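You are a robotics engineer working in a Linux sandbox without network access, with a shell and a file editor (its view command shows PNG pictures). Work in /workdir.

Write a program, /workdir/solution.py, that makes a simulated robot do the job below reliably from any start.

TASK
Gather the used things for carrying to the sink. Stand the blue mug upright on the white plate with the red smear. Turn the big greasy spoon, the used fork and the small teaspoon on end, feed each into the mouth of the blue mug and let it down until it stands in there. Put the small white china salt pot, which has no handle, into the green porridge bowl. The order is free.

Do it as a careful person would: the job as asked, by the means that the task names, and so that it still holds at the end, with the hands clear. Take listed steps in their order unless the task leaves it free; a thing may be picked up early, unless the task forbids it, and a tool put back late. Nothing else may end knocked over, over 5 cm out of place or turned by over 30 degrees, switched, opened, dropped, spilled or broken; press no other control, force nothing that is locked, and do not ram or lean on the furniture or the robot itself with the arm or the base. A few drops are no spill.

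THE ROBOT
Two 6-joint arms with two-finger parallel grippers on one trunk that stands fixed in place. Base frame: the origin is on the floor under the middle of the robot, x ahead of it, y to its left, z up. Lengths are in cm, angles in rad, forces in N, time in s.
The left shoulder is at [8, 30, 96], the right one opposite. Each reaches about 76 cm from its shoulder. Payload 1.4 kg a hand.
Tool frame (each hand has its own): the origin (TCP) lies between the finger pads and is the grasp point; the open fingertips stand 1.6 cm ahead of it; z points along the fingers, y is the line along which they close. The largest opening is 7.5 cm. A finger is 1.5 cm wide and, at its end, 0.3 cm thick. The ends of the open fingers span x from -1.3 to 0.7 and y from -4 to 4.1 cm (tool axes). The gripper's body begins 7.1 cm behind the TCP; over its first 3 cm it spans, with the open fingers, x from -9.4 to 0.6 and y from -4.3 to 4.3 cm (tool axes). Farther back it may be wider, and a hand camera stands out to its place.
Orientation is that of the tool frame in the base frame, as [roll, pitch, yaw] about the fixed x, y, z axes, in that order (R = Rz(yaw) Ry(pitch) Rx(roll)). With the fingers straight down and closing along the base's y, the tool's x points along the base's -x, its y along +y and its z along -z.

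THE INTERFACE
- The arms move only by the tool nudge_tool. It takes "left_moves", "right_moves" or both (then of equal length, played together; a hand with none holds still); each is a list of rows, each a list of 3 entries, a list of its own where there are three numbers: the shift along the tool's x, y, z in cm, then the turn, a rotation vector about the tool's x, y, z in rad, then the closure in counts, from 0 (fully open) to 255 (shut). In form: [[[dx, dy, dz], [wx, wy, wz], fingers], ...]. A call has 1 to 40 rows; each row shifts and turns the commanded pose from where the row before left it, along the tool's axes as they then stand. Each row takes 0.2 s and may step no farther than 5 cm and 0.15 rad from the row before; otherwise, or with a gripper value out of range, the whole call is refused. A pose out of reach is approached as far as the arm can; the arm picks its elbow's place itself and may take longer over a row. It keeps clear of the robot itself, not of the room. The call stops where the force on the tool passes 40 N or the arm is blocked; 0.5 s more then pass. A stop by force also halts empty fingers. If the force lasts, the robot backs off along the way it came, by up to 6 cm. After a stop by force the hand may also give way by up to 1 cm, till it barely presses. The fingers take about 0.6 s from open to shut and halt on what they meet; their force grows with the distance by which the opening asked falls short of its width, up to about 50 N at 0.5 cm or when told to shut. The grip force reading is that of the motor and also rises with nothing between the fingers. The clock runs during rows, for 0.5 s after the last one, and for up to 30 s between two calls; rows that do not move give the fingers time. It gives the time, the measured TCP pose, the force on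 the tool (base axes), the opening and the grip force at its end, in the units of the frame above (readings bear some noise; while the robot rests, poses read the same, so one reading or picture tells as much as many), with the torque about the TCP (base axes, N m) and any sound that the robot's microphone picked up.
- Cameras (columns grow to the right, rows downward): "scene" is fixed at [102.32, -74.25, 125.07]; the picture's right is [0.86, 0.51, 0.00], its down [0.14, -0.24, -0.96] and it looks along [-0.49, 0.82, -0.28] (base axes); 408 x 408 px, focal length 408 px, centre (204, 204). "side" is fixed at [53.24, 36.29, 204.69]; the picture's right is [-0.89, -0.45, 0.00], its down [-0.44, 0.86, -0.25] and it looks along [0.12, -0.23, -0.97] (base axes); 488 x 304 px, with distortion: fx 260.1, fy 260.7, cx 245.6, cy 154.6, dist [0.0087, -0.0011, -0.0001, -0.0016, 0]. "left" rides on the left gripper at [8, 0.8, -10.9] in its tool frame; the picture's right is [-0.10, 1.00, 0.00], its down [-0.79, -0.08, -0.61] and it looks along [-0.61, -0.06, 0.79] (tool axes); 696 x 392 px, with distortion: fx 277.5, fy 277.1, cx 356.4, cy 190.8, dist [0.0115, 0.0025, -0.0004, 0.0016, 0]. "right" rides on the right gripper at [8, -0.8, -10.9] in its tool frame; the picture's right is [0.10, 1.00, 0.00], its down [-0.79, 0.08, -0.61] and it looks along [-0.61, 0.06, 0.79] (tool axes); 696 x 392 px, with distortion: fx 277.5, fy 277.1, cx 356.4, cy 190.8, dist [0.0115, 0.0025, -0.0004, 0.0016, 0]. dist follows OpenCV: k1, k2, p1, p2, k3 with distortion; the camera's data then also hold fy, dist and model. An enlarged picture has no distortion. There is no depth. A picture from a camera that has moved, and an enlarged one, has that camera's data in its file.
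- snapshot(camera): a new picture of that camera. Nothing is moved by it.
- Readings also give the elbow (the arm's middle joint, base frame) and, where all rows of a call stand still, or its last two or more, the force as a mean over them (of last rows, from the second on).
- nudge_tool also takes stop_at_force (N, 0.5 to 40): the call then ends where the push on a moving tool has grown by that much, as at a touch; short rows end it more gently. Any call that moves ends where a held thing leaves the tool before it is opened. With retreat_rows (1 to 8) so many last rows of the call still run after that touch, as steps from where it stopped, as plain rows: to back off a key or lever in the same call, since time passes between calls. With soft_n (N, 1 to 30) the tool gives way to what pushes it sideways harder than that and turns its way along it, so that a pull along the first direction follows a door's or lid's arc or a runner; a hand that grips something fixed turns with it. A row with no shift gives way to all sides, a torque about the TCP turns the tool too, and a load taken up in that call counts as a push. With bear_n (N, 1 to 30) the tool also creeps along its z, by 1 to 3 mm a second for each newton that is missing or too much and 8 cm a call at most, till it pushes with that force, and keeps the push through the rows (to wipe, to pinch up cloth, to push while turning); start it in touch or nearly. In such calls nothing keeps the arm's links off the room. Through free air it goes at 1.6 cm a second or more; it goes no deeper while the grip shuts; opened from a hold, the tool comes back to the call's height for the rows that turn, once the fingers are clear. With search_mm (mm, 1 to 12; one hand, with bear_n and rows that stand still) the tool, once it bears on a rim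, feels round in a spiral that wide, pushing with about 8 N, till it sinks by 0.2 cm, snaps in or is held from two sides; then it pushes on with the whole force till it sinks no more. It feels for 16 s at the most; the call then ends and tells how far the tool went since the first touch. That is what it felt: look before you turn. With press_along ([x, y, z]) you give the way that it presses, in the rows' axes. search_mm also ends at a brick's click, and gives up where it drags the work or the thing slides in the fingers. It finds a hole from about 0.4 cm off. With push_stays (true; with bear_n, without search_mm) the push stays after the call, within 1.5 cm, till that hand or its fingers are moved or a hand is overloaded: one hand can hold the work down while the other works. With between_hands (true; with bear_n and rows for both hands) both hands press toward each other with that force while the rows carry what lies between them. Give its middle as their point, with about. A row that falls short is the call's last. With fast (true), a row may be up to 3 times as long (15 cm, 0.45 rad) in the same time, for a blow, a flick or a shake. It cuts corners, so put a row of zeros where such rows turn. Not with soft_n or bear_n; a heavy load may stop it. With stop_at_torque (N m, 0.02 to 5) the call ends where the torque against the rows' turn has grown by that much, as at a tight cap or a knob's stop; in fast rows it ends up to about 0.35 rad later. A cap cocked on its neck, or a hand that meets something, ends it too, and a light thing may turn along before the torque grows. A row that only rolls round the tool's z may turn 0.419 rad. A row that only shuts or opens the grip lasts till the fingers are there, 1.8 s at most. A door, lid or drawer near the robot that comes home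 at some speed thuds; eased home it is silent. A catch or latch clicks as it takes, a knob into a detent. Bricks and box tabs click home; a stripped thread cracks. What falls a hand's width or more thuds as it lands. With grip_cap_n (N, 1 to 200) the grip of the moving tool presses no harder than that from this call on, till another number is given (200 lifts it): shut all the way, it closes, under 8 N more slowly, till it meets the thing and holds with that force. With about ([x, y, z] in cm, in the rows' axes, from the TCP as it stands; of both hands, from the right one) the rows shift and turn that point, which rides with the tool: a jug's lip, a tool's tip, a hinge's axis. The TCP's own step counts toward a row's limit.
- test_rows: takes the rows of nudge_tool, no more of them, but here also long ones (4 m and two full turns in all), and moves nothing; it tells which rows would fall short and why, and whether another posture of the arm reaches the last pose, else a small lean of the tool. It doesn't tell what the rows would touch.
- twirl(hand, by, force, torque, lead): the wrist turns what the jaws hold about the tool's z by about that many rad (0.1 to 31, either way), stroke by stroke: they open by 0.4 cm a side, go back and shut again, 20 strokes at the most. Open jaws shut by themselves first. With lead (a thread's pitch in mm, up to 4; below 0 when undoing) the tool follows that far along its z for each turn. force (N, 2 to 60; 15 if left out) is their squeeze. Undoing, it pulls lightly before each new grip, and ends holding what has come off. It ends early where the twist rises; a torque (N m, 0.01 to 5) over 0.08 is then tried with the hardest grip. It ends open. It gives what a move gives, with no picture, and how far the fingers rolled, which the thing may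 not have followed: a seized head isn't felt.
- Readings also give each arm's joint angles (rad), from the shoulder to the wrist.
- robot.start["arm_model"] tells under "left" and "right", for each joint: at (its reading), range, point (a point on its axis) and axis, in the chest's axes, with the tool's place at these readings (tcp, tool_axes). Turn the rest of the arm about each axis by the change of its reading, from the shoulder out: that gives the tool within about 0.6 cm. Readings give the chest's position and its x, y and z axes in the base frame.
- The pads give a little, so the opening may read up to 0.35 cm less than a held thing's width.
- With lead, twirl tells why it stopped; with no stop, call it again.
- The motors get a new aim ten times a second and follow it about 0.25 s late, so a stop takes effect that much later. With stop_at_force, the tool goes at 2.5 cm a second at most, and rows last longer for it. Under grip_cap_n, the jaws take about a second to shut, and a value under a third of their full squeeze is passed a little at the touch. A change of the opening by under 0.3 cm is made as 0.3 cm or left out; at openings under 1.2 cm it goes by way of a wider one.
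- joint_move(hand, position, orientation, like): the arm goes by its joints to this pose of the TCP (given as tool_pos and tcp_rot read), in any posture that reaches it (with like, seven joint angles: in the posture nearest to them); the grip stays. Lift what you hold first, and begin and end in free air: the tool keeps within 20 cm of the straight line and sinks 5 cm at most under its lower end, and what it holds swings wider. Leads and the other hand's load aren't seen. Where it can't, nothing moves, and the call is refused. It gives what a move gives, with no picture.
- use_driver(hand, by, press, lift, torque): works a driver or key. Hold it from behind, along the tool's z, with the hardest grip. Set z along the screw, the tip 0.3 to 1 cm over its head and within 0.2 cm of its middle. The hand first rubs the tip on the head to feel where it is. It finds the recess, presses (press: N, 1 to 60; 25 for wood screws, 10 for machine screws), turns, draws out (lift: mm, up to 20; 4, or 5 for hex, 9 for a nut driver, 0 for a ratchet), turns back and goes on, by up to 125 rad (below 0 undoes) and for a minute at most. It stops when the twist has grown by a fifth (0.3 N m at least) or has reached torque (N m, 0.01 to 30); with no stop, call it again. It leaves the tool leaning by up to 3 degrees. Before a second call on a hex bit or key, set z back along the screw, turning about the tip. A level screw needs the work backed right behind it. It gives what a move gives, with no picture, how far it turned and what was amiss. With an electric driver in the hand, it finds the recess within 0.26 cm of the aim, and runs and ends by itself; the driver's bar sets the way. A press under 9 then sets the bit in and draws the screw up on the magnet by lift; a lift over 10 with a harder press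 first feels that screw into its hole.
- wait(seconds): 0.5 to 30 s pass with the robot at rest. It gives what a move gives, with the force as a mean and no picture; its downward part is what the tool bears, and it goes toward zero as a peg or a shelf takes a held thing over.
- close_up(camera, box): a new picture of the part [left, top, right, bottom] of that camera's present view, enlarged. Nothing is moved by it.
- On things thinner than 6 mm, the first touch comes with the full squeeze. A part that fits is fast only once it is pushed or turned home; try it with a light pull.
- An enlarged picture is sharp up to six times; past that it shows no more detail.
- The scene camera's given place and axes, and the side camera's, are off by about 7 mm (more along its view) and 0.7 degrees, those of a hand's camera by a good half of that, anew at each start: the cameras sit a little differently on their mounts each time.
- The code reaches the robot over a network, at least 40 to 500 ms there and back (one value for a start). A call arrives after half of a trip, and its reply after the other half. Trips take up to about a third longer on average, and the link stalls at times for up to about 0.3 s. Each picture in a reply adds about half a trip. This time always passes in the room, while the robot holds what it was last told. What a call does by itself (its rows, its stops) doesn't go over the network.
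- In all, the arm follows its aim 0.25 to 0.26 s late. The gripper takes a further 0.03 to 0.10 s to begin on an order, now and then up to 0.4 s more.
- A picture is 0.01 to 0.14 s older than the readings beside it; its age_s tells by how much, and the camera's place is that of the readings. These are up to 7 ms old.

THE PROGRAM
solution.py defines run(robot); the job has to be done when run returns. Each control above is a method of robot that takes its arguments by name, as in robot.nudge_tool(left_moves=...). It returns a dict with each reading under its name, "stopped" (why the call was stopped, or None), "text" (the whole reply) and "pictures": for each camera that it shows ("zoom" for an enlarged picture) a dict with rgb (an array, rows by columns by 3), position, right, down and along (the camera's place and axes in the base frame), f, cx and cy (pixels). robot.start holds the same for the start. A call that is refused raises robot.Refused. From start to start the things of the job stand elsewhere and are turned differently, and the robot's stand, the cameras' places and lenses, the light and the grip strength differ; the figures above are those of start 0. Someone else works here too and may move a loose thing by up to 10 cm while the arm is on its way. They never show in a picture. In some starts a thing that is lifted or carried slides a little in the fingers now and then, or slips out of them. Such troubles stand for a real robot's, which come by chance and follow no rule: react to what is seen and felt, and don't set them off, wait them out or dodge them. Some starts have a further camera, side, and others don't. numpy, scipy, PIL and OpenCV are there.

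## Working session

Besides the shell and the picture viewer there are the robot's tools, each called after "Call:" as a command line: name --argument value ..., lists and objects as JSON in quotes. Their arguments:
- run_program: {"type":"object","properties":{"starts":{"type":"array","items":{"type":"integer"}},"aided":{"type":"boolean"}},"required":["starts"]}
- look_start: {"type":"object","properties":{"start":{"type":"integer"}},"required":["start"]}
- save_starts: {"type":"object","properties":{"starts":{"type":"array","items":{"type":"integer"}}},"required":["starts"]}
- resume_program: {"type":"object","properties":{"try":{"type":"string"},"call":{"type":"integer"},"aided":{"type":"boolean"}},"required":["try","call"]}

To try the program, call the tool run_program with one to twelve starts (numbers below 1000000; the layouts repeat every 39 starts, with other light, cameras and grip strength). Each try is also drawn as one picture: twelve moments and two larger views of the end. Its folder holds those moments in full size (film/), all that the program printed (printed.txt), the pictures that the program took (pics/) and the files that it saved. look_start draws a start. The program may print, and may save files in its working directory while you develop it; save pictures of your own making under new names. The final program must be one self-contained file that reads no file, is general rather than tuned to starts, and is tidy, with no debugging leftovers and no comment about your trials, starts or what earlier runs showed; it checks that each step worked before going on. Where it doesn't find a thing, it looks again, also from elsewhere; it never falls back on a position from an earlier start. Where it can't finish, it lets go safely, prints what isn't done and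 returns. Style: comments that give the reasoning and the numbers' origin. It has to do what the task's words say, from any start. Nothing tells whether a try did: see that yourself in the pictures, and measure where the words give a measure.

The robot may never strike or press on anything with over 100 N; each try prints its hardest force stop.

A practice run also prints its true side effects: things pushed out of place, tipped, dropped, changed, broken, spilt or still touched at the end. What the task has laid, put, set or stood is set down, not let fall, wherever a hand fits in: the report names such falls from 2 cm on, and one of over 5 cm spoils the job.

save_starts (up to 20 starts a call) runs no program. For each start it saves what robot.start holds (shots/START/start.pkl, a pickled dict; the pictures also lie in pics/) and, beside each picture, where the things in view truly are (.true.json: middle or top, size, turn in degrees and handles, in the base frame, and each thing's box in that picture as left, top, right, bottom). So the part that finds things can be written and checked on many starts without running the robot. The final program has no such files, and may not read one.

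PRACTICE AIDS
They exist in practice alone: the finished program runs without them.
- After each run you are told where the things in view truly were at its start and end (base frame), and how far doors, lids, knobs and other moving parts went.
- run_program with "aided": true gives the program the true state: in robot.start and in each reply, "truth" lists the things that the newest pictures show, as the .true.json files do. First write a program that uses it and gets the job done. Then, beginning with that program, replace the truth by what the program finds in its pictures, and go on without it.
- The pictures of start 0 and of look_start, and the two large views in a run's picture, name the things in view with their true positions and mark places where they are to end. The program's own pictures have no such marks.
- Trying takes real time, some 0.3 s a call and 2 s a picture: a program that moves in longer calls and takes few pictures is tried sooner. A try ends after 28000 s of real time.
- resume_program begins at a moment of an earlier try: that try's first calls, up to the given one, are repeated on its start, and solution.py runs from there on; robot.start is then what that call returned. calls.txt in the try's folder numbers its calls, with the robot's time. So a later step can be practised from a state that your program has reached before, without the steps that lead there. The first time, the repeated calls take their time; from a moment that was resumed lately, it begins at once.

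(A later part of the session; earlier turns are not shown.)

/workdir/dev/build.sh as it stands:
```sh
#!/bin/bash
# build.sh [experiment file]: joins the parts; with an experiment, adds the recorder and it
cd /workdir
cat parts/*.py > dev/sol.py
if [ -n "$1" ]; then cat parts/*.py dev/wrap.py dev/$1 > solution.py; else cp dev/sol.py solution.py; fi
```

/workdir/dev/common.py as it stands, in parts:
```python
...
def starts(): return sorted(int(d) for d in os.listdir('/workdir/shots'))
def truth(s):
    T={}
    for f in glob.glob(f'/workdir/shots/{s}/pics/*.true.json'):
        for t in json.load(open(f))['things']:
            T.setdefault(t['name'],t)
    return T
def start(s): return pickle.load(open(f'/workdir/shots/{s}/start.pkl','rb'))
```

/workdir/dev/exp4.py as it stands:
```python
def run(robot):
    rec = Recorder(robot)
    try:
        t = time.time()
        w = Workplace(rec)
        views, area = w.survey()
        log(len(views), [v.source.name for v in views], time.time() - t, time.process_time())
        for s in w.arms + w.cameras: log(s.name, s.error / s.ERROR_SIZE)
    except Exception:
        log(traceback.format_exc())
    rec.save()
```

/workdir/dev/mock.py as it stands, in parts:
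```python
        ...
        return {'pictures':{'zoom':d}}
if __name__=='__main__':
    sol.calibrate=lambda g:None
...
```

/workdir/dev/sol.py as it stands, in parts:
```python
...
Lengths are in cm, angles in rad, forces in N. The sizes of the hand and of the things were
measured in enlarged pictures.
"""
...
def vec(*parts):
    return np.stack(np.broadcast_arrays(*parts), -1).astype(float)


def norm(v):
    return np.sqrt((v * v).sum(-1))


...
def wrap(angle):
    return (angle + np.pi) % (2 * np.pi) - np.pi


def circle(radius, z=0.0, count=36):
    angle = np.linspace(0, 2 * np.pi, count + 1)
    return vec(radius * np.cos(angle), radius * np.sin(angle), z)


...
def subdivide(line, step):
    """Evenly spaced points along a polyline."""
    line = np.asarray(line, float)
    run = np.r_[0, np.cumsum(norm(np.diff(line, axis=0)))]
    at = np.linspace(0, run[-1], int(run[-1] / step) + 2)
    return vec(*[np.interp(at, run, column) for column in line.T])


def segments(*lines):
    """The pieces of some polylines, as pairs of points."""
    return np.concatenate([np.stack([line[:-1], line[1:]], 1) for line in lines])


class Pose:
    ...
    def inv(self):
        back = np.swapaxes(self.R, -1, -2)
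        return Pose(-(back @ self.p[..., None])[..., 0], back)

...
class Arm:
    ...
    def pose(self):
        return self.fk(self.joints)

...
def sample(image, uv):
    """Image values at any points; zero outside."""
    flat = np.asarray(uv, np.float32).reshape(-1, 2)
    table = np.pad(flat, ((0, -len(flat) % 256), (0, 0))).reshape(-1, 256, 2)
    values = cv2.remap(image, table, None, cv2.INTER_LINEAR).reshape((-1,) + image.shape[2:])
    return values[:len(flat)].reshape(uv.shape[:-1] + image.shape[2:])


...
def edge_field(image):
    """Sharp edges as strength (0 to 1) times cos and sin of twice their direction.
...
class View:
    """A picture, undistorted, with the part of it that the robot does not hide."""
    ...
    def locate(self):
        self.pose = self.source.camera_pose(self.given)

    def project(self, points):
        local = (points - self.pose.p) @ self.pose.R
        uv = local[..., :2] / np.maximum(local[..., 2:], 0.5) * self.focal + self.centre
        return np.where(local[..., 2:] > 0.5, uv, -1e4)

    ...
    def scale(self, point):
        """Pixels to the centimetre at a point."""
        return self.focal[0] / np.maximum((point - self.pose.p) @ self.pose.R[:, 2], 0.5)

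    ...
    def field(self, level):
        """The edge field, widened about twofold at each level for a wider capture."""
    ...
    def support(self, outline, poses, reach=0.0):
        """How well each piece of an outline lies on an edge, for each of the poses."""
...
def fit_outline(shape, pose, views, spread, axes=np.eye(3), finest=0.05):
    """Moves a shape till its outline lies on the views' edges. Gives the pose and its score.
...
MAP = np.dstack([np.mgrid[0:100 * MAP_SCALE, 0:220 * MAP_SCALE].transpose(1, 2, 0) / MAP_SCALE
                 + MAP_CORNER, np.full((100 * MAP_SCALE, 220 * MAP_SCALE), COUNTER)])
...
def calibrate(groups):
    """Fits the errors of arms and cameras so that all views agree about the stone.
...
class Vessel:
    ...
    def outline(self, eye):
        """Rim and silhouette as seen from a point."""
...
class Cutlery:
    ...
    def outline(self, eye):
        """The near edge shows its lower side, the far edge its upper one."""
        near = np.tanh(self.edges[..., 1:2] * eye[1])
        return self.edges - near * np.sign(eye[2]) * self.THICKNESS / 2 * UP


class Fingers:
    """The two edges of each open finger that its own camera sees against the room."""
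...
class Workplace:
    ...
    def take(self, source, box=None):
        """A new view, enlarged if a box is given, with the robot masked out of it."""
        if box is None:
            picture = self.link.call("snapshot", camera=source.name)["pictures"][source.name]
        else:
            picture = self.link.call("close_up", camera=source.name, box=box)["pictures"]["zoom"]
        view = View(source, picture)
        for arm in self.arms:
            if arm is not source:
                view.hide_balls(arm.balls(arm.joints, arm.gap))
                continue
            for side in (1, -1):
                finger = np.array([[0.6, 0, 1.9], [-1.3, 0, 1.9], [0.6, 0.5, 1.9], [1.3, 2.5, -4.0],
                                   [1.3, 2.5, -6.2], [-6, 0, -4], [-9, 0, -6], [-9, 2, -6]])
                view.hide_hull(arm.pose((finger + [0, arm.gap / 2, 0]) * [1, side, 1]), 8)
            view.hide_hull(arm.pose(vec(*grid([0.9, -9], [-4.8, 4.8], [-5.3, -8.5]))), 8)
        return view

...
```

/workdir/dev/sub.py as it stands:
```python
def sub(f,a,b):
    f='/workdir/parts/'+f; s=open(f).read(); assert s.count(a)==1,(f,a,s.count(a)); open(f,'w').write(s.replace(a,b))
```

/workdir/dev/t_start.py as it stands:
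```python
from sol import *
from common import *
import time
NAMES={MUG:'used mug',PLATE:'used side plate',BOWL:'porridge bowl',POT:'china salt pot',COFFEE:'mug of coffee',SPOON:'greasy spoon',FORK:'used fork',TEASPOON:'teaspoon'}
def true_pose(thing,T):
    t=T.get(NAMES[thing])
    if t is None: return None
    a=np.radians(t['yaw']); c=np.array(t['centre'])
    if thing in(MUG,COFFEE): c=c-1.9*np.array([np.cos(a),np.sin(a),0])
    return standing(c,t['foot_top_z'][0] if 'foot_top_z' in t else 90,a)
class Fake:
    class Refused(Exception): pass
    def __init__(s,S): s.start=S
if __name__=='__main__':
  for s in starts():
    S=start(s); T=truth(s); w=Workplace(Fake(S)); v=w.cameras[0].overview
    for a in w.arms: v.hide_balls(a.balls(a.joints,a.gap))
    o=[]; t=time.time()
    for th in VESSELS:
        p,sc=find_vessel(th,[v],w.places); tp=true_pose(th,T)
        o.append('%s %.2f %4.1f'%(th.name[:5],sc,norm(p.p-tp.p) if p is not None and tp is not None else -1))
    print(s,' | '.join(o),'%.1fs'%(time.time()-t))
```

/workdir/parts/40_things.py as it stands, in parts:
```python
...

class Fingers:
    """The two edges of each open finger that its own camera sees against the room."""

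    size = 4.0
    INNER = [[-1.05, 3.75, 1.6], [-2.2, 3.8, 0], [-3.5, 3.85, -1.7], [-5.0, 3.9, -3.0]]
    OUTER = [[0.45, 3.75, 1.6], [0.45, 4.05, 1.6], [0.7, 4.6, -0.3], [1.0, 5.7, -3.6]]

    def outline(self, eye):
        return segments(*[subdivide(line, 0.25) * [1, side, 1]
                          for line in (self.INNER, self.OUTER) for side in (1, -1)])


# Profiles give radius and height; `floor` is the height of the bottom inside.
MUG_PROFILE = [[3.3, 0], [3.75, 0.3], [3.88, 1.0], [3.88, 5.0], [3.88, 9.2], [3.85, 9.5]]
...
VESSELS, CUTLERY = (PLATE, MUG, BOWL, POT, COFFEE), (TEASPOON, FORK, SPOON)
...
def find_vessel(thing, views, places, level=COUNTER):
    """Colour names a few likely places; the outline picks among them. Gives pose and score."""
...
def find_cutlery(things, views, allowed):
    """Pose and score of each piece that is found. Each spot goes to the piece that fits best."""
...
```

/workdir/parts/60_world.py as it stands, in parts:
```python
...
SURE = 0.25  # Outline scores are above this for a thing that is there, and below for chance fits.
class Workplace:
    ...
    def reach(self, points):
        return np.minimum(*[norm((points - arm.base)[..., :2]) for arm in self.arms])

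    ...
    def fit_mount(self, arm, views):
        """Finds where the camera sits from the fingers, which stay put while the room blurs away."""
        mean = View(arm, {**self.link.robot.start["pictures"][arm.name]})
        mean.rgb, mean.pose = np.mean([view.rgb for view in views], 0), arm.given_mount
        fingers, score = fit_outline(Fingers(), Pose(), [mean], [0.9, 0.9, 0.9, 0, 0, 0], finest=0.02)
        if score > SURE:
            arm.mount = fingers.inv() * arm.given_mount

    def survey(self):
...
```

```bash
cd /workdir && for s in 0 22 26; do echo == $s; cat runs/007_start$s/log.txt; done; cat runs/007_start26/calls.txt | cut -c1-200; ls runs/007_start0 runs/007_start0/pics | head -60
```

```text
== 0
19 ['scene', 'side', 'side', 'side', 'side', 'left', 'left', 'left', 'left', 'left', 'left', 'left', 'left', 'right', 'right', 'right', 'right', 'right', 'right'] 141.67 9.25
left [-1.6   0.68 -0.17  0.74  0.11 -0.18 -0.15  0.15 -4.19  0.09 -0.19  0.07]
right [ 2.62 -0.01 -0.67 -0.23  0.46 -0.12 -0.72  0.24 -3.19 -0.21 -0.21 -0.31]
scene [ 1.9  -1.08  2.28  0.07 -2.61 -0.88]
side [-1.28  1.18  0.94 -1.03 -0.04 -2.6 ]
== 22
20 ['scene', 'scene', 'side', 'side', 'side', 'side', 'side', 'left', 'left', 'left', 'left', 'left', 'left', 'right', 'right', 'right', 'right', 'right', 'right', 'right'] 136.91 8.36
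left [-0.16  1.58 -2.26  0.65  0.11 -0.59 -1.02  0.69 -3.91  0.64 -0.14  0.06]
right [ 1.11  0.82 -0.51 -0.04 -0.02 -0.6  -0.27 -0.31 -2.61  0.18 -0.38 -0.36]
scene [ 2.15 -0.82 -0.84  0.98 -1.32 -2.47]
side [-3.49  1.25 -0.35  0.94  1.26 -1.82]
== 26
Traceback (most recent call last):
  File "solution.py", line 1184, in run
    views, area = w.survey()
                  ~~~~~~~~^^
  File "solution.py", line 1135, in survey
    plate = find_vessel(PLATE, overviews, self.places)[0]
            ~~~~~~~~~~~^^^^^^^^^^^^^^^^^^^^^^^^^^^^^^^
  File "solution.py", line 801, in find_vessel
    score *= colour_score(thing, pose.p[None], views)[0] ** 0.5
             ~~~~~~~~~~~~^^^^^^^^^^^^^^^^^^^^^^^^^^^^
  File "solution.py", line 766, in colour_score
    facing = np.maximum((sight * normals).sum(-1) / norm(sight) - 0.1, 0) * sample(view.free, uv)
                                                                            ~~~~~~^^^^^^^^^^^^^^^
  File "solution.py", line 372, in sample
    values = cv2.remap(image, table, None, cv2.INTER_LINEAR).reshape((-1,) + image.shape[2:])
             ~~~~~~~~~^^^^^^^^^^^^^^^^^^^^^^^^^^^^^^^^^^^^^^
cv2.error: OpenCV(4.12.0) /io/opencv/modules/imgproc/src/imgwarp.cpp:1703: error: (-215:Assertion failed) !_map1.empty() in function 'remap'


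1 2.6 s nudge_tool
2 5.0 s nudge_tool
3 7.5 s nudge_tool
4 7.6 s snapshot
5 7.9 s snapshot
runs/007_start0:
calls.txt
film
film.png
log.txt
pics
printed.txt
solution.py
tape.pkl

runs/007_start0/pics:
000_left.json
000_left.png
000_right.json
000_right.png
000_scene.json
000_scene.png
000_side.json
000_side.png
006_scene.json
006_scene.png
007_side.json
007_side.png
008_zoom.json
008_zoom.png
009_zoom.json
009_zoom.png
010_zoom.json
010_zoom.png
011_zoom.json
011_zoom.png
012_zoom.json
012_zoom.png
014_left.json
014_left.png
017_left.json
017_left.png
019_left.json
019_left.png
022_left.json
022_left.png
024_left.json
024_left.png
027_left.json
027_left.png
029_left.json
029_left.png
033_left.json
033_left.png
038_right.json
038_right.png
040_right.json
040_right.png
043_right.json
043_right.png
045_right.json
045_right.png
048_right.json
048_right.png
051_right.json
```

View /workdir/runs/007_start0/film.png

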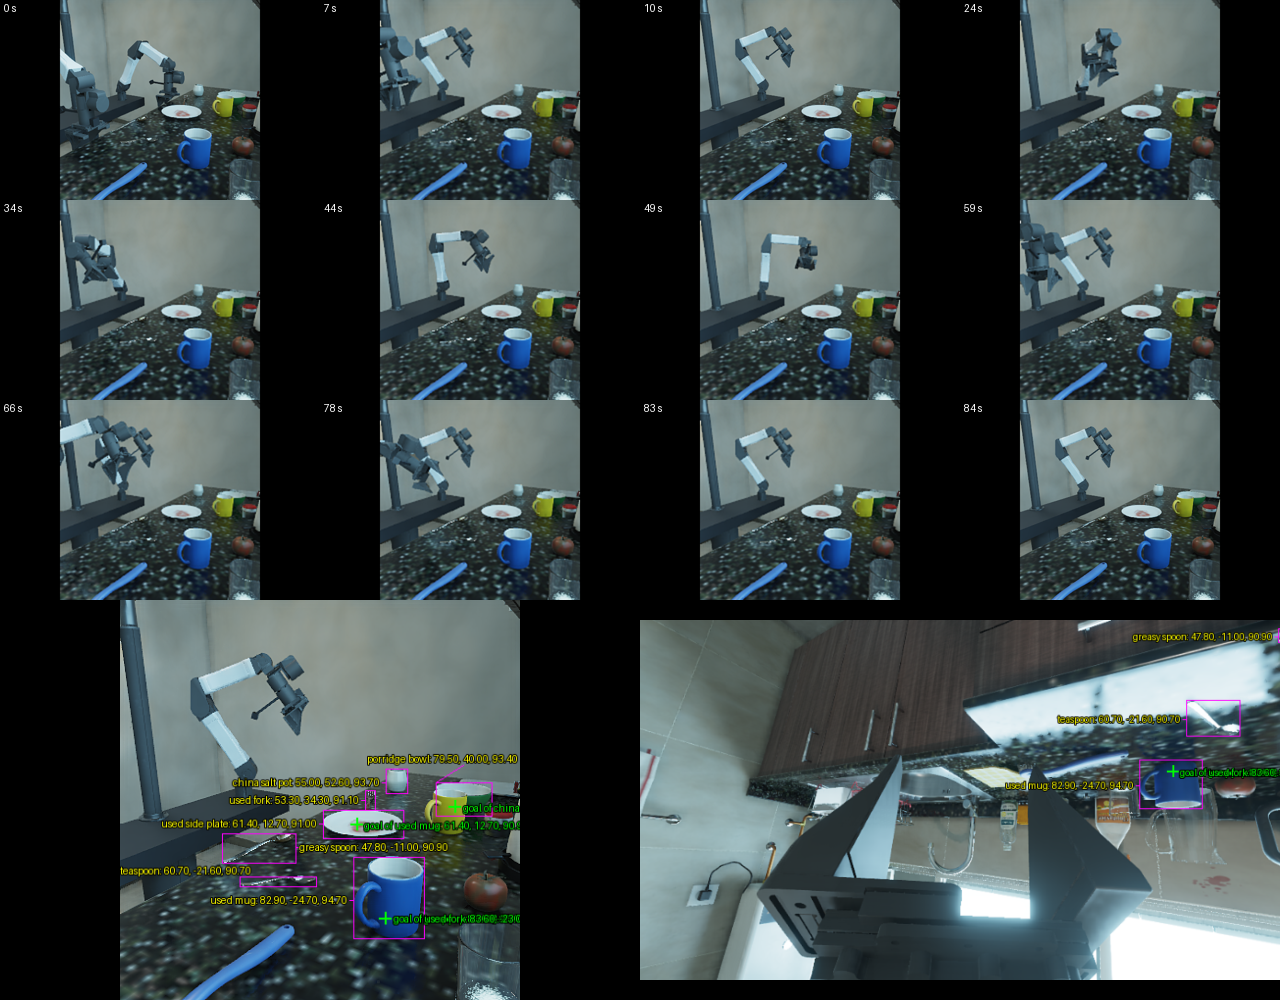

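```bash
cd /workdir/dev && python3 - <<'E'
from sub import sub
sub('30_view.py',"table = np.pad(flat, ((0, -len(flat) % 256), (0, 0)))","table = np.pad(flat, ((0, 256 - len(flat) % 256), (0, 0)))")
E
./build.sh exp4.py
cat > tape.py <<'E'
from t_start import *
import sol, pickle
def load(d):
    S,tape=pickle.load(open(f'/workdir/runs/{d}/tape.pkl','rb'))
    for _,_,r in tape:
        for p in r.get('pictures',{}).values():
            if p['rgb'].ndim<3: p['rgb']=cv2.imdecode(p['rgb'],cv2.IMREAD_COLOR)
    return S,tape
class Player:
    class Refused(Exception): pass
    def __init__(s,S): s.start=S; s.next=None
    def snapshot(s,**k): return s.next
    def close_up(s,**k): return s.next
def replay(d,drop=(),upto=None):
    """all views on a tape, with the masks that the program would have made"""
    S,tape=load(d); S=dict(S); S['pictures']={k:v for k,v in S['pictures'].items() if k not in drop}
    P=Player(S); w=Workplace(P); src={x.name:x for x in w.arms+w.cameras}; views=[]
    for i,(name,k,r) in enumerate(tape[:upto]):
        if name in('snapshot','close_up'):
            if k['camera'] not in src: continue
            P.next=r; v=w.take(src[k['camera']],k.get('box')); v.index=i+1; v.zoom=name=='close_up'; v.readings=w.link.readings; views.append(v)
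        elif 't' in r: w.link.readings=r
    return w,views
def save(name,im): cv2.imwrite('/workdir/dev/'+name,np.ascontiguousarray(np.clip(im,0,255).astype(np.uint8)[...,::-1]))
def draw(im,v,segs,col=(255,0,0),k=1):
    for a,b in v.project(segs):
        if abs(a).max()<5000 and abs(b).max()<5000: cv2.line(im,tuple(((a+.5)*k*16-8).astype(int)),tuple(((b+.5)*k*16-8).astype(int)),col,1,cv2.LINE_AA,4)
E
cat > t_fing.py <<'E'
from tape import *
o=[]
for d in ('007_start0','007_start22'):
    w,views=replay(d)
    for a in w.arms:
        vs=[v for v in views if v.source is a]
        m=np.mean([v.rgb for v in vs],0)
        v=vs[0]; v.pose=a.given_mount
        k=2; im=cv2.resize(np.clip((m/255)**.6*255,0,255).astype(np.uint8),None,fx=k,fy=k,interpolation=cv2.INTER_CUBIC)
        draw(im,v,Fingers().outline(0),k=k)
        o.append(im[240:680,340:1100])
save('m0.png',np.vstack([np.hstack(o[:2]),np.hstack(o[2:])]))
E
python3 t_fing.py
```

```text
(no output)
```

View /workdir/dev/m0.png

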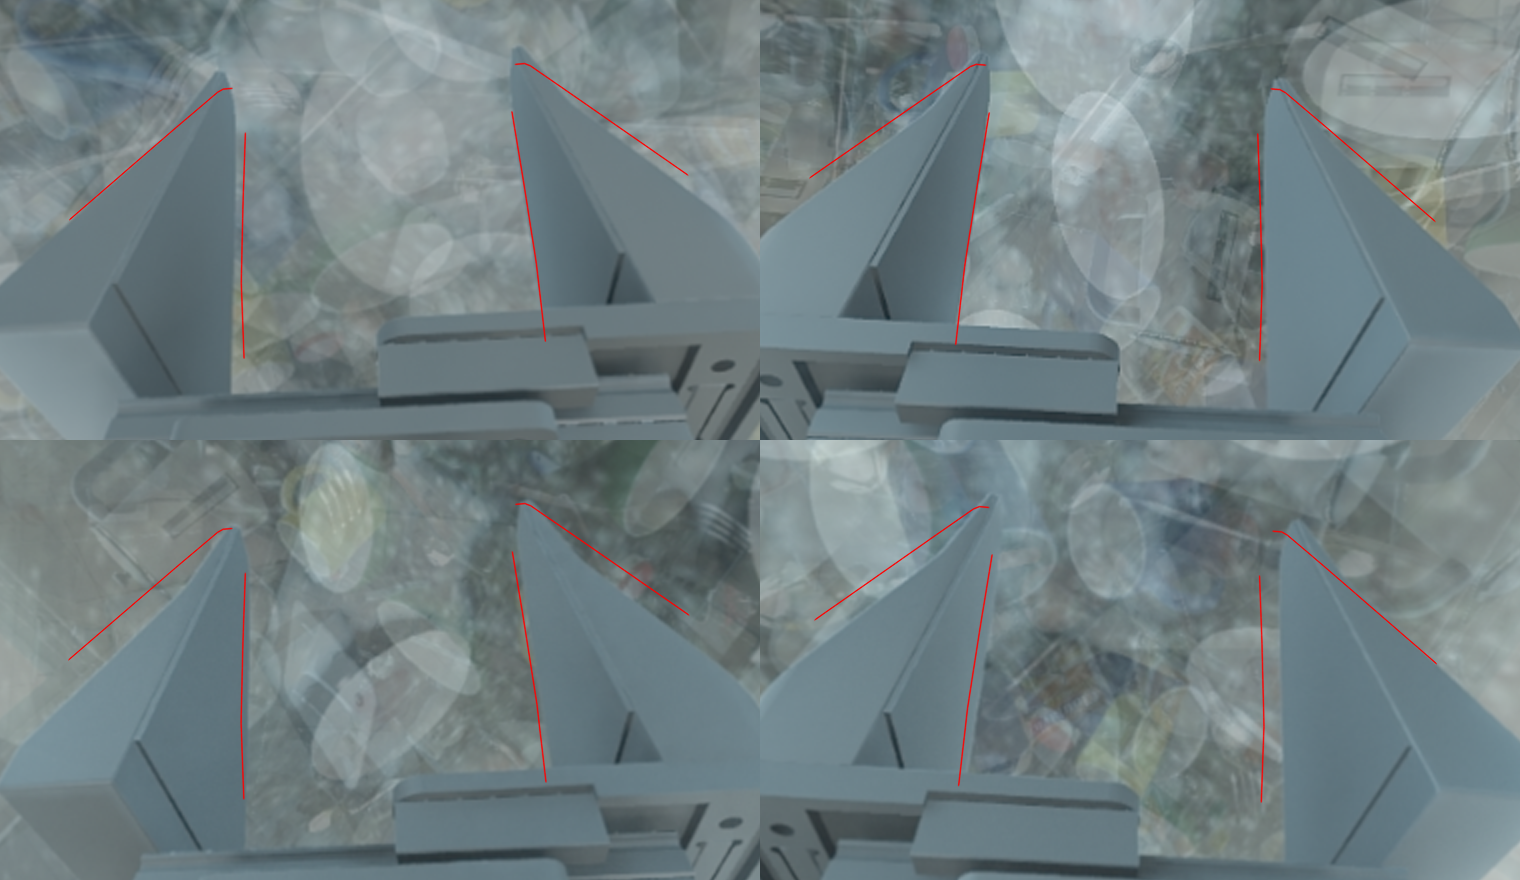

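```bash
cd /workdir/dev && cat > t_fing2.py <<'E'
from tape import *
V=[]
for s in starts():
    S=start(s); w=Workplace(Fake(S))
    for a in w.arms:
        v=View(a,S['pictures'][a.name]); v.pose=a.given_mount; v.field(0); v.hand=a.name; v.s=s; V.append(v)
print(len(V), V[0].pose.p, V[1].pose.p, np.std([v.pose.p for v in V[::2]],0), np.std([v.focal for v in V],0))
F=Fingers()
F.INNER=[[0.7,3.75,1.6],[-0.8,3.75,1.6],[-2.0,3.8,0],[-3.4,3.85,-1.7],[-4.8,3.9,-3.0]]
F.OUTER=[[0.7,4.0,1.6],[0.65,4.35,0.6],[0.7,4.65,-0.3],[0.85,5.1,-2.0],[1.0,5.6,-3.4]]
def cams():
    return [fit_outline(F,Pose(),[v],[.9,.9,.9,0,0,0],finest=0.02) for v in V]
for it in range(4):
    fits=cams(); P=np.array([f[0].p for f in fits]); sc=np.array([f[1] for f in fits])
    good=sc>np.percentile(sc,20); m=P[good].mean(0)
    print('mean',m.round(3),'sd',P[good].std(0).round(3),'score',np.percentile(sc,[0,10,50,90]).round(2))
    def total():
        o=F.outline(0); return sum(v.support(o,Pose(p[None]),0.1 if it<1 else 0).mean() for v,p,g in zip(V,P,good) if g)/good.sum()
    for rep in range(2):
      for line,axis in((F.INNER,1),(F.OUTER,1)):
        for pt in line:
            y0=pt[axis]; best=[]
            for d in np.arange(-.2,.21,.025):
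                pt[axis]=y0+d; best.append((total(),y0+d))
            pt[axis]=max(best)[1]
    # gauge: the mean shift goes into the outline
    for line in(F.INNER,F.OUTER):
        for pt in line: pt[0]+=m[0]; pt[2]+=m[2]
    print(np.round(F.INNER,2).tolist(),np.round(F.OUTER,2).tolist(),total())
fits=cams()
o=[]
for hand in('left','right'):
    acc=0;n=0; ref=[v for v in V if v.hand==hand][0]
    # warp by a plane through the fingers
    gx,gy=np.meshgrid(np.arange(170,550,.5),np.arange(120,340,.5))
    rays=ref.rays(vec(gx,gy))@ref.pose.R.T; t=(0.7-ref.pose.p[0])/np.minimum(rays[...,0],-.05); t=np.minimum(t,15); pts=ref.pose.p+rays*t[...,None]
    for v,(p,sc) in zip(V,fits):
        if v.hand==hand: acc=acc+sample(np.ascontiguousarray(norm(v.field(0)).astype(np.float32)),v.project(pts+p.p)); n+=1
    im=np.repeat(np.clip(acc/n*400,0,255).astype(np.uint8)[...,None],3,2)
    for a,b in (ref.project(F.outline(0))-[170,120])*2: cv2.circle(im,tuple(((a+b)/2).round().astype(int)),1,(255,0,0),-1)
    o.append(im)
save('m0.png',np.hstack(o))
E
time python3 t_fing2.py
```

```text
74 [  8.03105935   0.74318277 -11.01563276] [  7.98879538  -0.71261063 -10.91338786] [0.06317057 0.03190977 0.06913003] [0.00000000e+00 1.13686838e-13]
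mean [-0.228 -0.061 -0.301] sd [0.434 0.324 0.656] score [0.09 0.13 0.21 0.42]
[[0.47, 3.6, 1.3], [-1.03, 3.78, 1.3], [-2.23, 3.78, -0.3], [-3.63, 3.85, -2.0], [-5.03, 4.0, -3.3]] [[0.47, 4.28, 1.3], [0.42, 4.47, 0.3], [0.47, 4.6, -0.6], [0.62, 5.12, -2.3], [0.77, 5.57, -3.7]] 0.2267707404443773
mean [-0.023 -0.018 -0.156] sd [0.443 0.291 0.534] score [0.07 0.13 0.29 0.53]
[[0.45, 3.58, 1.14], [-1.05, 3.78, 1.14], [-2.25, 3.78, -0.46], [-3.65, 3.85, -2.16], [-5.05, 4.0, -3.46]] [[0.45, 4.28, 1.14], [0.4, 4.47, 0.14], [0.45, 4.6, -0.76], [0.6, 5.12, -2.46], [0.75, 5.57, -3.86]] 0.2719837124064817
mean [ 0.001 -0.011 -0.05 ] sd [0.434 0.277 0.529] score [0.07 0.14 0.3  0.54]
[[0.45, 3.58, 1.09], [-1.05, 3.78, 1.09], [-2.25, 3.78, -0.51], [-3.65, 3.85, -2.21], [-5.05, 4.0, -3.51]] [[0.45, 4.28, 1.09], [0.4, 4.5, 0.09], [0.45, 4.6, -0.81], [0.6, 5.12, -2.51], [0.75, 5.55, -3.91]] 0.3465754298840539
mean [-0.005 -0.027 -0.037] sd [0.404 0.285 0.484] score [0.07 0.14 0.29 0.54]
[[0.45, 3.55, 1.06], [-1.05, 3.78, 1.06], [-2.25, 3.78, -0.54], [-3.65, 3.85, -2.24], [-5.05, 4.0, -3.54]] [[0.45, 4.28, 1.06], [0.4, 4.5, 0.06], [0.45, 4.6, -0.84], [0.6, 5.12, -2.54], [0.75, 5.55, -3.94]] 0.3526598073668399
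real	0m30.741s
user	0m29.886s
sys	0m1.355s
```

View /workdir/dev/m0.png

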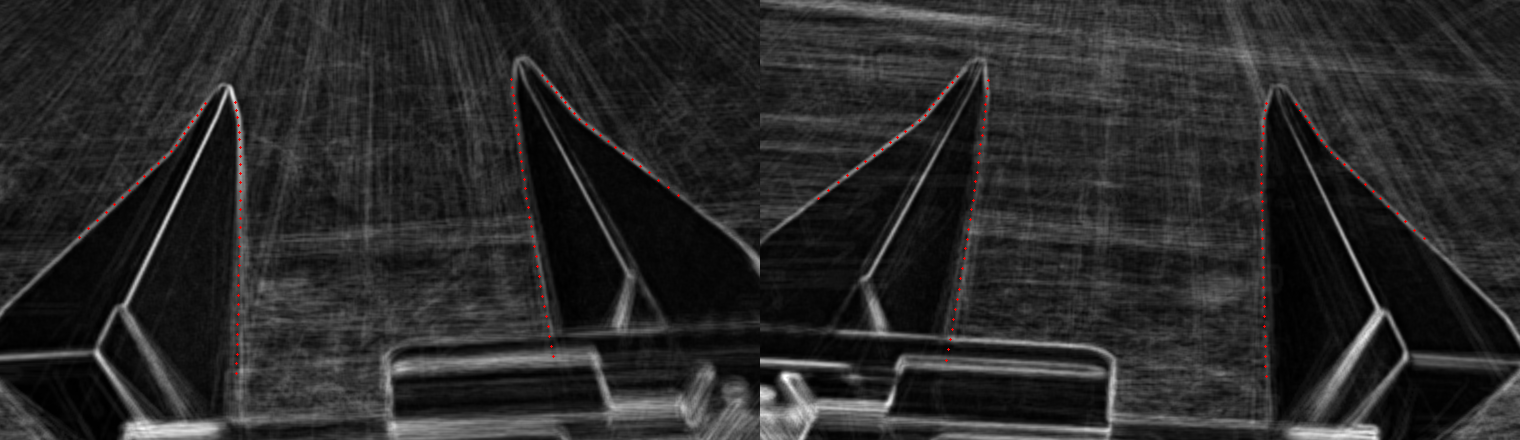

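```bash
cd /workdir/dev && cat > t_fing3.py <<'E'
from tape import *
V=[]
for s in starts():
    S=start(s); w=Workplace(Fake(S))
    for a in w.arms:
        v=View(a,S['pictures'][a.name]); v.pose=a.given_mount; v.field(0); v.hand=a.name; v.s=s; V.append(v)
ref=V[0]
def ray(px): return (ref.rays(np.array(px)/2+[170,120])@ref.pose.R.T)
def on(px,axis,val):
    r=ray(px); return ref.pose.p+r*(val-ref.pose.p[axis])/r[axis]
def pad(px,y=3.75): p=on(px,1,-y); return (p*[1,-1,1]).tolist()
def back(px,x): p=on(px,0,x); return (p*[1,-1,1]).tolist()
for l,r in (((230,87),(519,60)),((123,308),(632,272)),((240,125),(513,95))): print(np.round(pad(l),2),np.round(on(r,1,3.75),2))
class F:
    size=4.0
    L=[[pad((231,87)),pad((238,105)),pad((241,135)),pad((239,230)),pad((237,320))],
       [pad((229,90)),pad((176,199)),pad((123,308))],
       [back((222,86),.6),back((170,153),.6),back((90,228),.8),back((10,305),1.0)],
       [back((96,353),1.0),back((20,357),1.0)]]
    def outline(s,eye): return segments(*[subdivide(l,.2)*[1,side,1] for l in s.L for side in(1,-1)])
F=F(); print([np.round(l,2).tolist() for l in F.L])
def cams(): return [fit_outline(F,Pose(),[v],[1.2,.9,1.2,0,0,0],finest=0.02) for v in V]
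for it in range(4):
    fits=cams(); P=np.array([f[0].p for f in fits]); sc=np.array([f[1] for f in fits])
    good=sc>np.percentile(sc,15); m=P[good].mean(0)
    C=P@V[0].pose.R
    print('mean',m.round(3),'sd cam axes',C[good].std(0).round(3),'score',np.percentile(sc,[0,10,50,90]).round(2))
    def total():
        o=F.outline(0); return sum(v.support(o,Pose(p[None]),0.1 if it<1 else 0).mean() for v,p,g in zip(V,P,good) if g)/good.sum()
    for rep in range(2):
      for li,line in enumerate(F.L):
        axis=2 if li==3 else 1
        for pt in line:
            y0=pt[axis]; best=[]
            for d in np.arange(-.14,.15,.02):
                pt[axis]=y0+d; best.append((total(),y0+d))
            pt[axis]=max(best)[1]
    for line in F.L:
        for pt in line: pt[0]+=m[0]; pt[2]+=m[2]
    print([np.round(l,2).tolist() for l in F.L],total())
fits=cams(); o=[]
for hand in('left','right'):
    acc=0;n=0; ref=[v for v in V if v.hand==hand][0]
    gx,gy=np.meshgrid(np.arange(170,550,.5),np.arange(120,340,.5))
    rays=ref.rays(vec(gx,gy))@ref.pose.R.T; t=(0.7-ref.pose.p[0])/np.minimum(rays[...,0],-.05); t=np.minimum(t,15); pts=ref.pose.p+rays*t[...,None]
    for v,(p,sc) in zip(V,fits):
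        if v.hand==hand: acc=acc+sample(np.ascontiguousarray(norm(v.field(0)).astype(np.float32)),v.project(pts+p.p)); n+=1
    im=np.repeat(np.clip(acc/n*400,0,255).astype(np.uint8)[...,None],3,2)
    for a,b in (ref.project(F.outline(0))-[170,120])*2: cv2.circle(im,tuple(((a+b)/2).round().astype(int)),1,(255,0,0),-1)
    o.append(im)
save('m0.png',np.hstack(o))
E
time python3 t_fing3.py
```

```text
[0.51 3.75 1.53] [0.82 3.75 1.13]
[ 1.18  3.75 -5.85] [ 1.55  3.75 -6.06]
[-0.67  3.75  1.42] [-0.46  3.75  1.49]
[[[0.46, 3.75, 1.6], [-0.21, 3.75, 1.73], [-0.9, 3.75, 1.26], [-2.37, 3.75, -0.94], [-3.61, 3.75, -2.82]], [[0.51, 3.75, 1.39], [0.93, 3.75, -3.19], [1.18, 3.75, -5.85]], [[0.6, 3.93, 1.46], [0.6, 4.54, -1.27], [0.8, 5.33, -3.69], [1.0, 5.83, -5.52]], [[1.0, 4.0, -6.49], [1.0, 5.16, -6.48]]]
mean [ 0.016 -0.041 -0.028] sd cam axes [0.284 0.302 0.586] score [0.09 0.15 0.28 0.4 ]
[[[0.48, 3.75, 1.57], [-0.19, 3.81, 1.7], [-0.89, 3.77, 1.24], [-2.35, 3.73, -0.97], [-3.6, 3.75, -2.85]], [[0.52, 3.75, 1.36], [0.95, 3.75, -3.22], [1.19, 3.75, -5.88]], [[0.62, 4.01, 1.43], [0.62, 4.52, -1.3], [0.82, 5.33, -3.72], [1.02, 5.85, -5.55]], [[1.02, 4.0, -6.52], [1.02, 5.16, -6.51]]] 0.30304672604515437
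mean [-0.007 -0.015 -0.033] sd cam axes [0.268 0.215 0.566] score [0.08 0.15 0.28 0.41]
[[[0.47, 3.79, 1.54], [-0.2, 3.79, 1.66], [-0.89, 3.77, 1.2], [-2.36, 3.73, -1.0], [-3.6, 3.75, -2.88]], [[0.51, 3.75, 1.33], [0.94, 3.75, -3.25], [1.19, 3.75, -5.92]], [[0.61, 4.01, 1.4], [0.61, 4.52, -1.33], [0.81, 5.33, -3.75], [1.01, 5.85, -5.59]], [[1.01, 4.0, -6.55], [1.01, 5.16, -6.54]]] 0.3052004254053509
mean [0.013 0.006 0.016] sd cam axes [0.298 0.309 0.631] score [0.1  0.16 0.27 0.41]
[[[0.49, 3.79, 1.55], [-0.18, 3.79, 1.68], [-0.88, 3.77, 1.22], [-2.35, 3.73, -0.98], [-3.59, 3.75, -2.87]], [[0.53, 3.75, 1.34], [0.95, 3.75, -3.24], [1.2, 3.75, -5.9]], [[0.62, 4.01, 1.42], [0.62, 4.52, -1.32], [0.82, 5.33, -3.73], [1.02, 5.85, -5.57]], [[1.02, 4.0, -6.53], [1.02, 5.16, -6.53]]] 0.301384032718719
mean [-0.04  -0.038  0.033] sd cam axes [0.294 0.22  0.613] score [0.11 0.16 0.28 0.41]
[[[0.45, 3.79, 1.59], [-0.22, 3.79, 1.71], [-0.92, 3.77, 1.25], [-2.39, 3.73, -0.95], [-3.63, 3.75, -2.83]], [[0.49, 3.75, 1.37], [0.91, 3.75, -3.2], [1.16, 3.75, -5.87]], [[0.58, 4.01, 1.45], [0.58, 4.52, -1.29], [0.78, 5.33, -3.7], [0.98, 5.85, -5.54]], [[0.98, 4.0, -6.5], [0.98, 5.16, -6.49]]] 0.2829842945886037
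real	0m58.335s
user	0m53.490s
sys	0m7.254s
```

View /workdir/dev/m0.png

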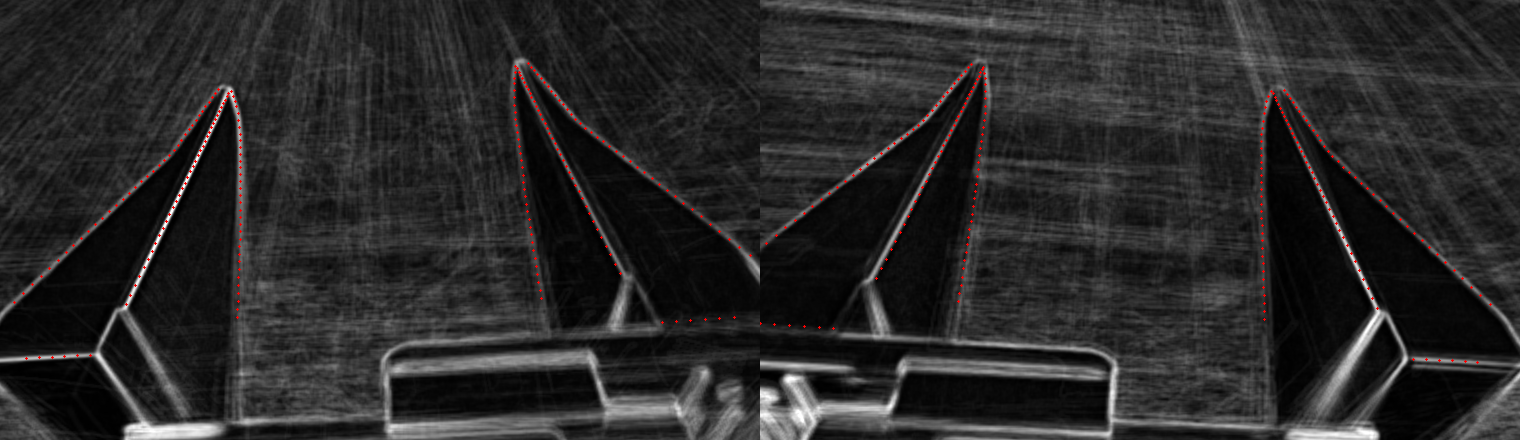

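```bash
cd /workdir/dev && python3 - <<'E'
from sub import sub
import re
f='/workdir/parts/40_things.py'; s=open(f).read()
a=s.index('class Fingers:'); b=s.index('# Profiles give radius')
s=s[:a]+'''class Fingers:
    """The edges of each open finger that its own camera sees: the pad's two, and the back's."""

    size = 4.0
    EDGES = ([[0.47, 3.78, 1.57], [-0.2, 3.78, 1.68], [-0.9, 3.77, 1.23], [-2.37, 3.74, -0.97], [-3.6, 3.75, -2.85]],
             [[0.51, 3.75, 1.35], [0.93, 3.75, -3.22], [1.18, 3.75, -5.89]],
             [[0.6, 4.01, 1.43], [0.6, 4.52, -1.3], [0.8, 5.33, -3.72], [1.0, 5.85, -5.56]])

    def outline(self, eye):
        return segments(*[subdivide(line, 0.2) * [1, side, 1] for line in self.EDGES for side in (1, -1)])


'''+s[b:]
open(f,'w').write(s)
sub('60_world.py','''        mean = View(arm, {**self.link.robot.start["pictures"][arm.name]})
        mean.rgb, mean.pose = np.mean([view.rgb for view in views], 0), arm.given_mount
        fingers, score = fit_outline(Fingers(), Pose(), [mean], [0.9, 0.9, 0.9, 0, 0, 0], finest=0.02)
        if score > SURE:
            arm.mount = fingers.inv() * arm.given_mount
''','''        mean = View(arm, self.link.robot.start["pictures"][arm.name])
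        mean.pose = arm.given_mount
        mean.fields = {0: np.mean([edge_field(view.rgb) for view in views], 0)}
        fits = [fit_outline(Fingers(), Pose(), [mean], [1.0, 1.0, 2.0, 0, 0, 0], mean.pose.R, 0.02)
                for _ in range(4)]
        arm.mount = max(fits, key=lambda fit: fit[1])[0].inv() * arm.given_mount
''')
E
./build.sh exp4.py
cat > t_cal.py <<'E'
from tape import *
import sys
def surveyed(d,drop=()):
    w,views=replay(d,drop)
    groups=[[v for v in views if v.source is c and v.zoom] for c in w.cameras]
    for a in w.arms:
        vs=[v for v in views if v.source is a]
        w.fit_mount(a,vs); groups+=[[v] for v in vs]
    groups=[g for g in groups if g]
    for g in groups:
        for v in g: v.locate()
    w.stone=calibrate(groups)
    for c in w.cameras: c.overview=[v for v in views if v.source is c and not v.zoom][0]; c.overview.locate()
    return w,sum(groups,[])
if __name__=='__main__':
  for d in sys.argv[1:]:
   for drop in((),('side',)):
    t=time.time(); w,views=surveyed(d,drop); T=truth(int(d.split('start')[1])%39)
    print(d,drop,len(w.stone),'%.1fs'%(time.time()-t))
    for a in w.arms: print('  mount',((a.given_mount.inv()*a.mount).p).round(2),(a.error/a.ERROR_SIZE).round(1))
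    for c in w.cameras: print('  ',c.name,(c.error/c.ERROR_SIZE).round(1))
    t=time.time()
    for th in VESSELS:
        p,sc=find_vessel(th,views,w.places); tp=true_pose(th,T)
        if p is None: print('   ',th.name,None); continue
        print('   ',th.name,'%.2f'%sc,(p.p-tp.p).round(2) if tp else None, np.degrees(wrap(p.yaw-tp.yaw)).round() if len(th.bar) and tp else '')
    print('   %.1fs'%(time.time()-t)); t=time.time()
    r=w.reach(MAP); f=find_cutlery(CUTLERY,views,(r>20)&(r<76))
    for th,(p,sc) in f.items():
        tp=true_pose(th,T); print('   ',th.name,'%.2f'%sc,(p.p-tp.p).round(2),np.degrees(wrap(p.yaw-tp.yaw)).round(1))
    print('   %.1fs'%(time.time()-t))
E
python3 t_cal.py 007_start0 007_start22
```

```text
007_start0 () 1459 9.2s
  mount [ 0.13  0.41 -0.03] [-1.6  0.7 -0.1  0.7  0.1 -0.2  0.7  0.3 -1.4  0.1 -0.2  0. ]
  mount [-0.05  0.24 -0.11] [ 2.6  0.  -0.7 -0.2  0.5 -0.1  0.1  0.2 -0.9 -0.2 -0.2 -0.3]
   scene [ 1.7 -1.1  2.2  0.1 -2.4 -0.9]
   side [-0.9  1.2  0.9 -1.  -0.2 -2.5]
    plate 0.39 [-0.78  1.37  0.  ] 
    blue mug 0.41 [-0.46  1.76  0.  ] 8.0
    green bowl 0.33 [-1.22  1.58  0.  ] 
    salt pot 0.52 [-1.33  1.23  0.  ] 
    yellow mug 0.39 [-0.95  1.57  0.  ] -0.0
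   6.1s
    fork 0.59 [-1.14  1.05  0.  ] 1.3
    big spoon 0.54 [-0.22  0.97  0.  ] 1.1
    teaspoon 0.26 [-16.7  -10.43   0.  ] -120.3
   5.6s
007_start0 ('side',) 1154 7.0s
  mount [ 0.13  0.41 -0.03] [-1.4  0.8 -0.   0.7  0.1 -0.1  0.8  0.1 -1.5  0.1 -0.2  0.1]
  mount [-0.05  0.24 -0.1 ] [ 2.7  0.4 -1.1 -0.1  0.4 -0.  -0.2  0.4 -1.  -0.2 -0.1 -0.3]
   scene [ 1.1 -1.   3.2  0.  -2.5 -1. ]
    plate 0.42 [-1.01  1.27  0.  ] 
    blue mug 0.44 [-1.04  1.87  0.  ] 8.0
    green bowl 0.30 [-1.92  1.63  0.  ] 
    salt pot 0.63 [-1.45  1.11  0.  ] 
    yellow mug 0.33 [-1.75  1.73  0.  ] -0.0
   5.4s
    fork 0.55 [-1.32  1.15  0.  ] 1.2
    big spoon 0.55 [-0.38  0.95  0.  ] 1.3
    teaspoon 0.29 [-16.98 -10.01   0.  ] -118.2
   4.9s
007_start22 () 1307 8.4s
  mount [-0.16  0.08 -0.32] [-0.2  1.6 -2.3  0.7  0.1 -0.6 -0.1  0.7 -1.4  0.7 -0.1  0.1]
  mount [-0.34  0.2   0.23] [ 1.2  0.8 -0.5 -0.1 -0.  -0.6  0.7 -0.4 -0.3  0.2 -0.3 -0.3]
   scene [ 2.1 -0.9 -1.   1.  -1.2 -2.5]
   side [-3.6  1.3 -0.5  1.   1.3 -1.8]
    plate 0.40 [0.38 0.21 0.  ] 
    blue mug 0.45 [1.03 0.19 0.  ] 0.0
    green bowl 0.35 [0.32 1.21 0.  ] 
    salt pot 0.39 [-0.27  0.89  0.  ] 
    yellow mug 0.49 None 
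   7.4s
    big spoon 0.53 [0.64 0.25 0.  ] 0.8
    teaspoon 0.50 [ 0.6  -0.11  0.  ] 0.5
    fork 0.46 [0.   0.69 0.  ] 0.4
   6.4s
007_start22 ('side',) 948 7.3s
  mount [-0.16  0.08 -0.33] [-0.5  1.7 -2.5  0.8  0.1 -0.6 -0.2  0.7 -1.4  0.6 -0.1  0.1]
  mount [-0.34  0.2   0.23] [ 1.5  0.9 -0.6 -0.1 -0.  -0.7  0.5 -0.5 -0.3  0.1 -0.3 -0.3]
   scene [ 2.7 -0.9 -0.8  1.  -1.4 -2.6]
    plate 0.38 [0.68 0.8  0.  ] 
    blue mug 0.39 [1.11 0.34 0.  ] -4.0
    green bowl 0.32 [-0.29  1.69  0.  ] 
    salt pot 0.44 [0.19 1.08 0.  ] 
    yellow mug 0.40 None 
   6.4s
    teaspoon 0.55 [ 0.8  -0.05  0.  ] 0.7
    fork 0.32 [-16.63  -4.93   0.  ] 120.4
    big spoon 0.18 [ 0.34 31.18  0.  ] -90.5
   5.9s
```

```bash
cd /workdir/dev && cat > t_show.py <<'E'
from t_cal import *
d=sys.argv[1]; w,views=surveyed(d); T=truth(int(d.split('start')[1])%39)
o=[]
for v in views:
    im=v.rgb.copy(); im[v.free==0]=im[v.free==0]//2+[40,0,0]
    for th in CUTLERY:
        tp=true_pose(th,T); u=v.project(tp.p[None])[0]
        if abs(u).max()<2000: cv2.circle(im,tuple(u.astype(int)),int(v.scale(tp.p)*th.size*1.1),(0,255,0),1)
    k=min(400/im.shape[1],226/im.shape[0]); im=cv2.resize(im,None,fx=k,fy=k,interpolation=cv2.INTER_AREA)
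    c=np.zeros((226,400,3),np.uint8); c[:im.shape[0],:im.shape[1]]=im[:226,:400]; cv2.putText(c,f'{v.index} {v.source.name}',(3,14),0,.5,(255,255,0),1); o.append(c)
while len(o)%4: o.append(o[0]*0)
save('m0.png',np.vstack([np.hstack(o[i:i+4]) for i in range(0,len(o),4)]))
E
python3 t_show.py 007_start0
```

```text
(no output)
```

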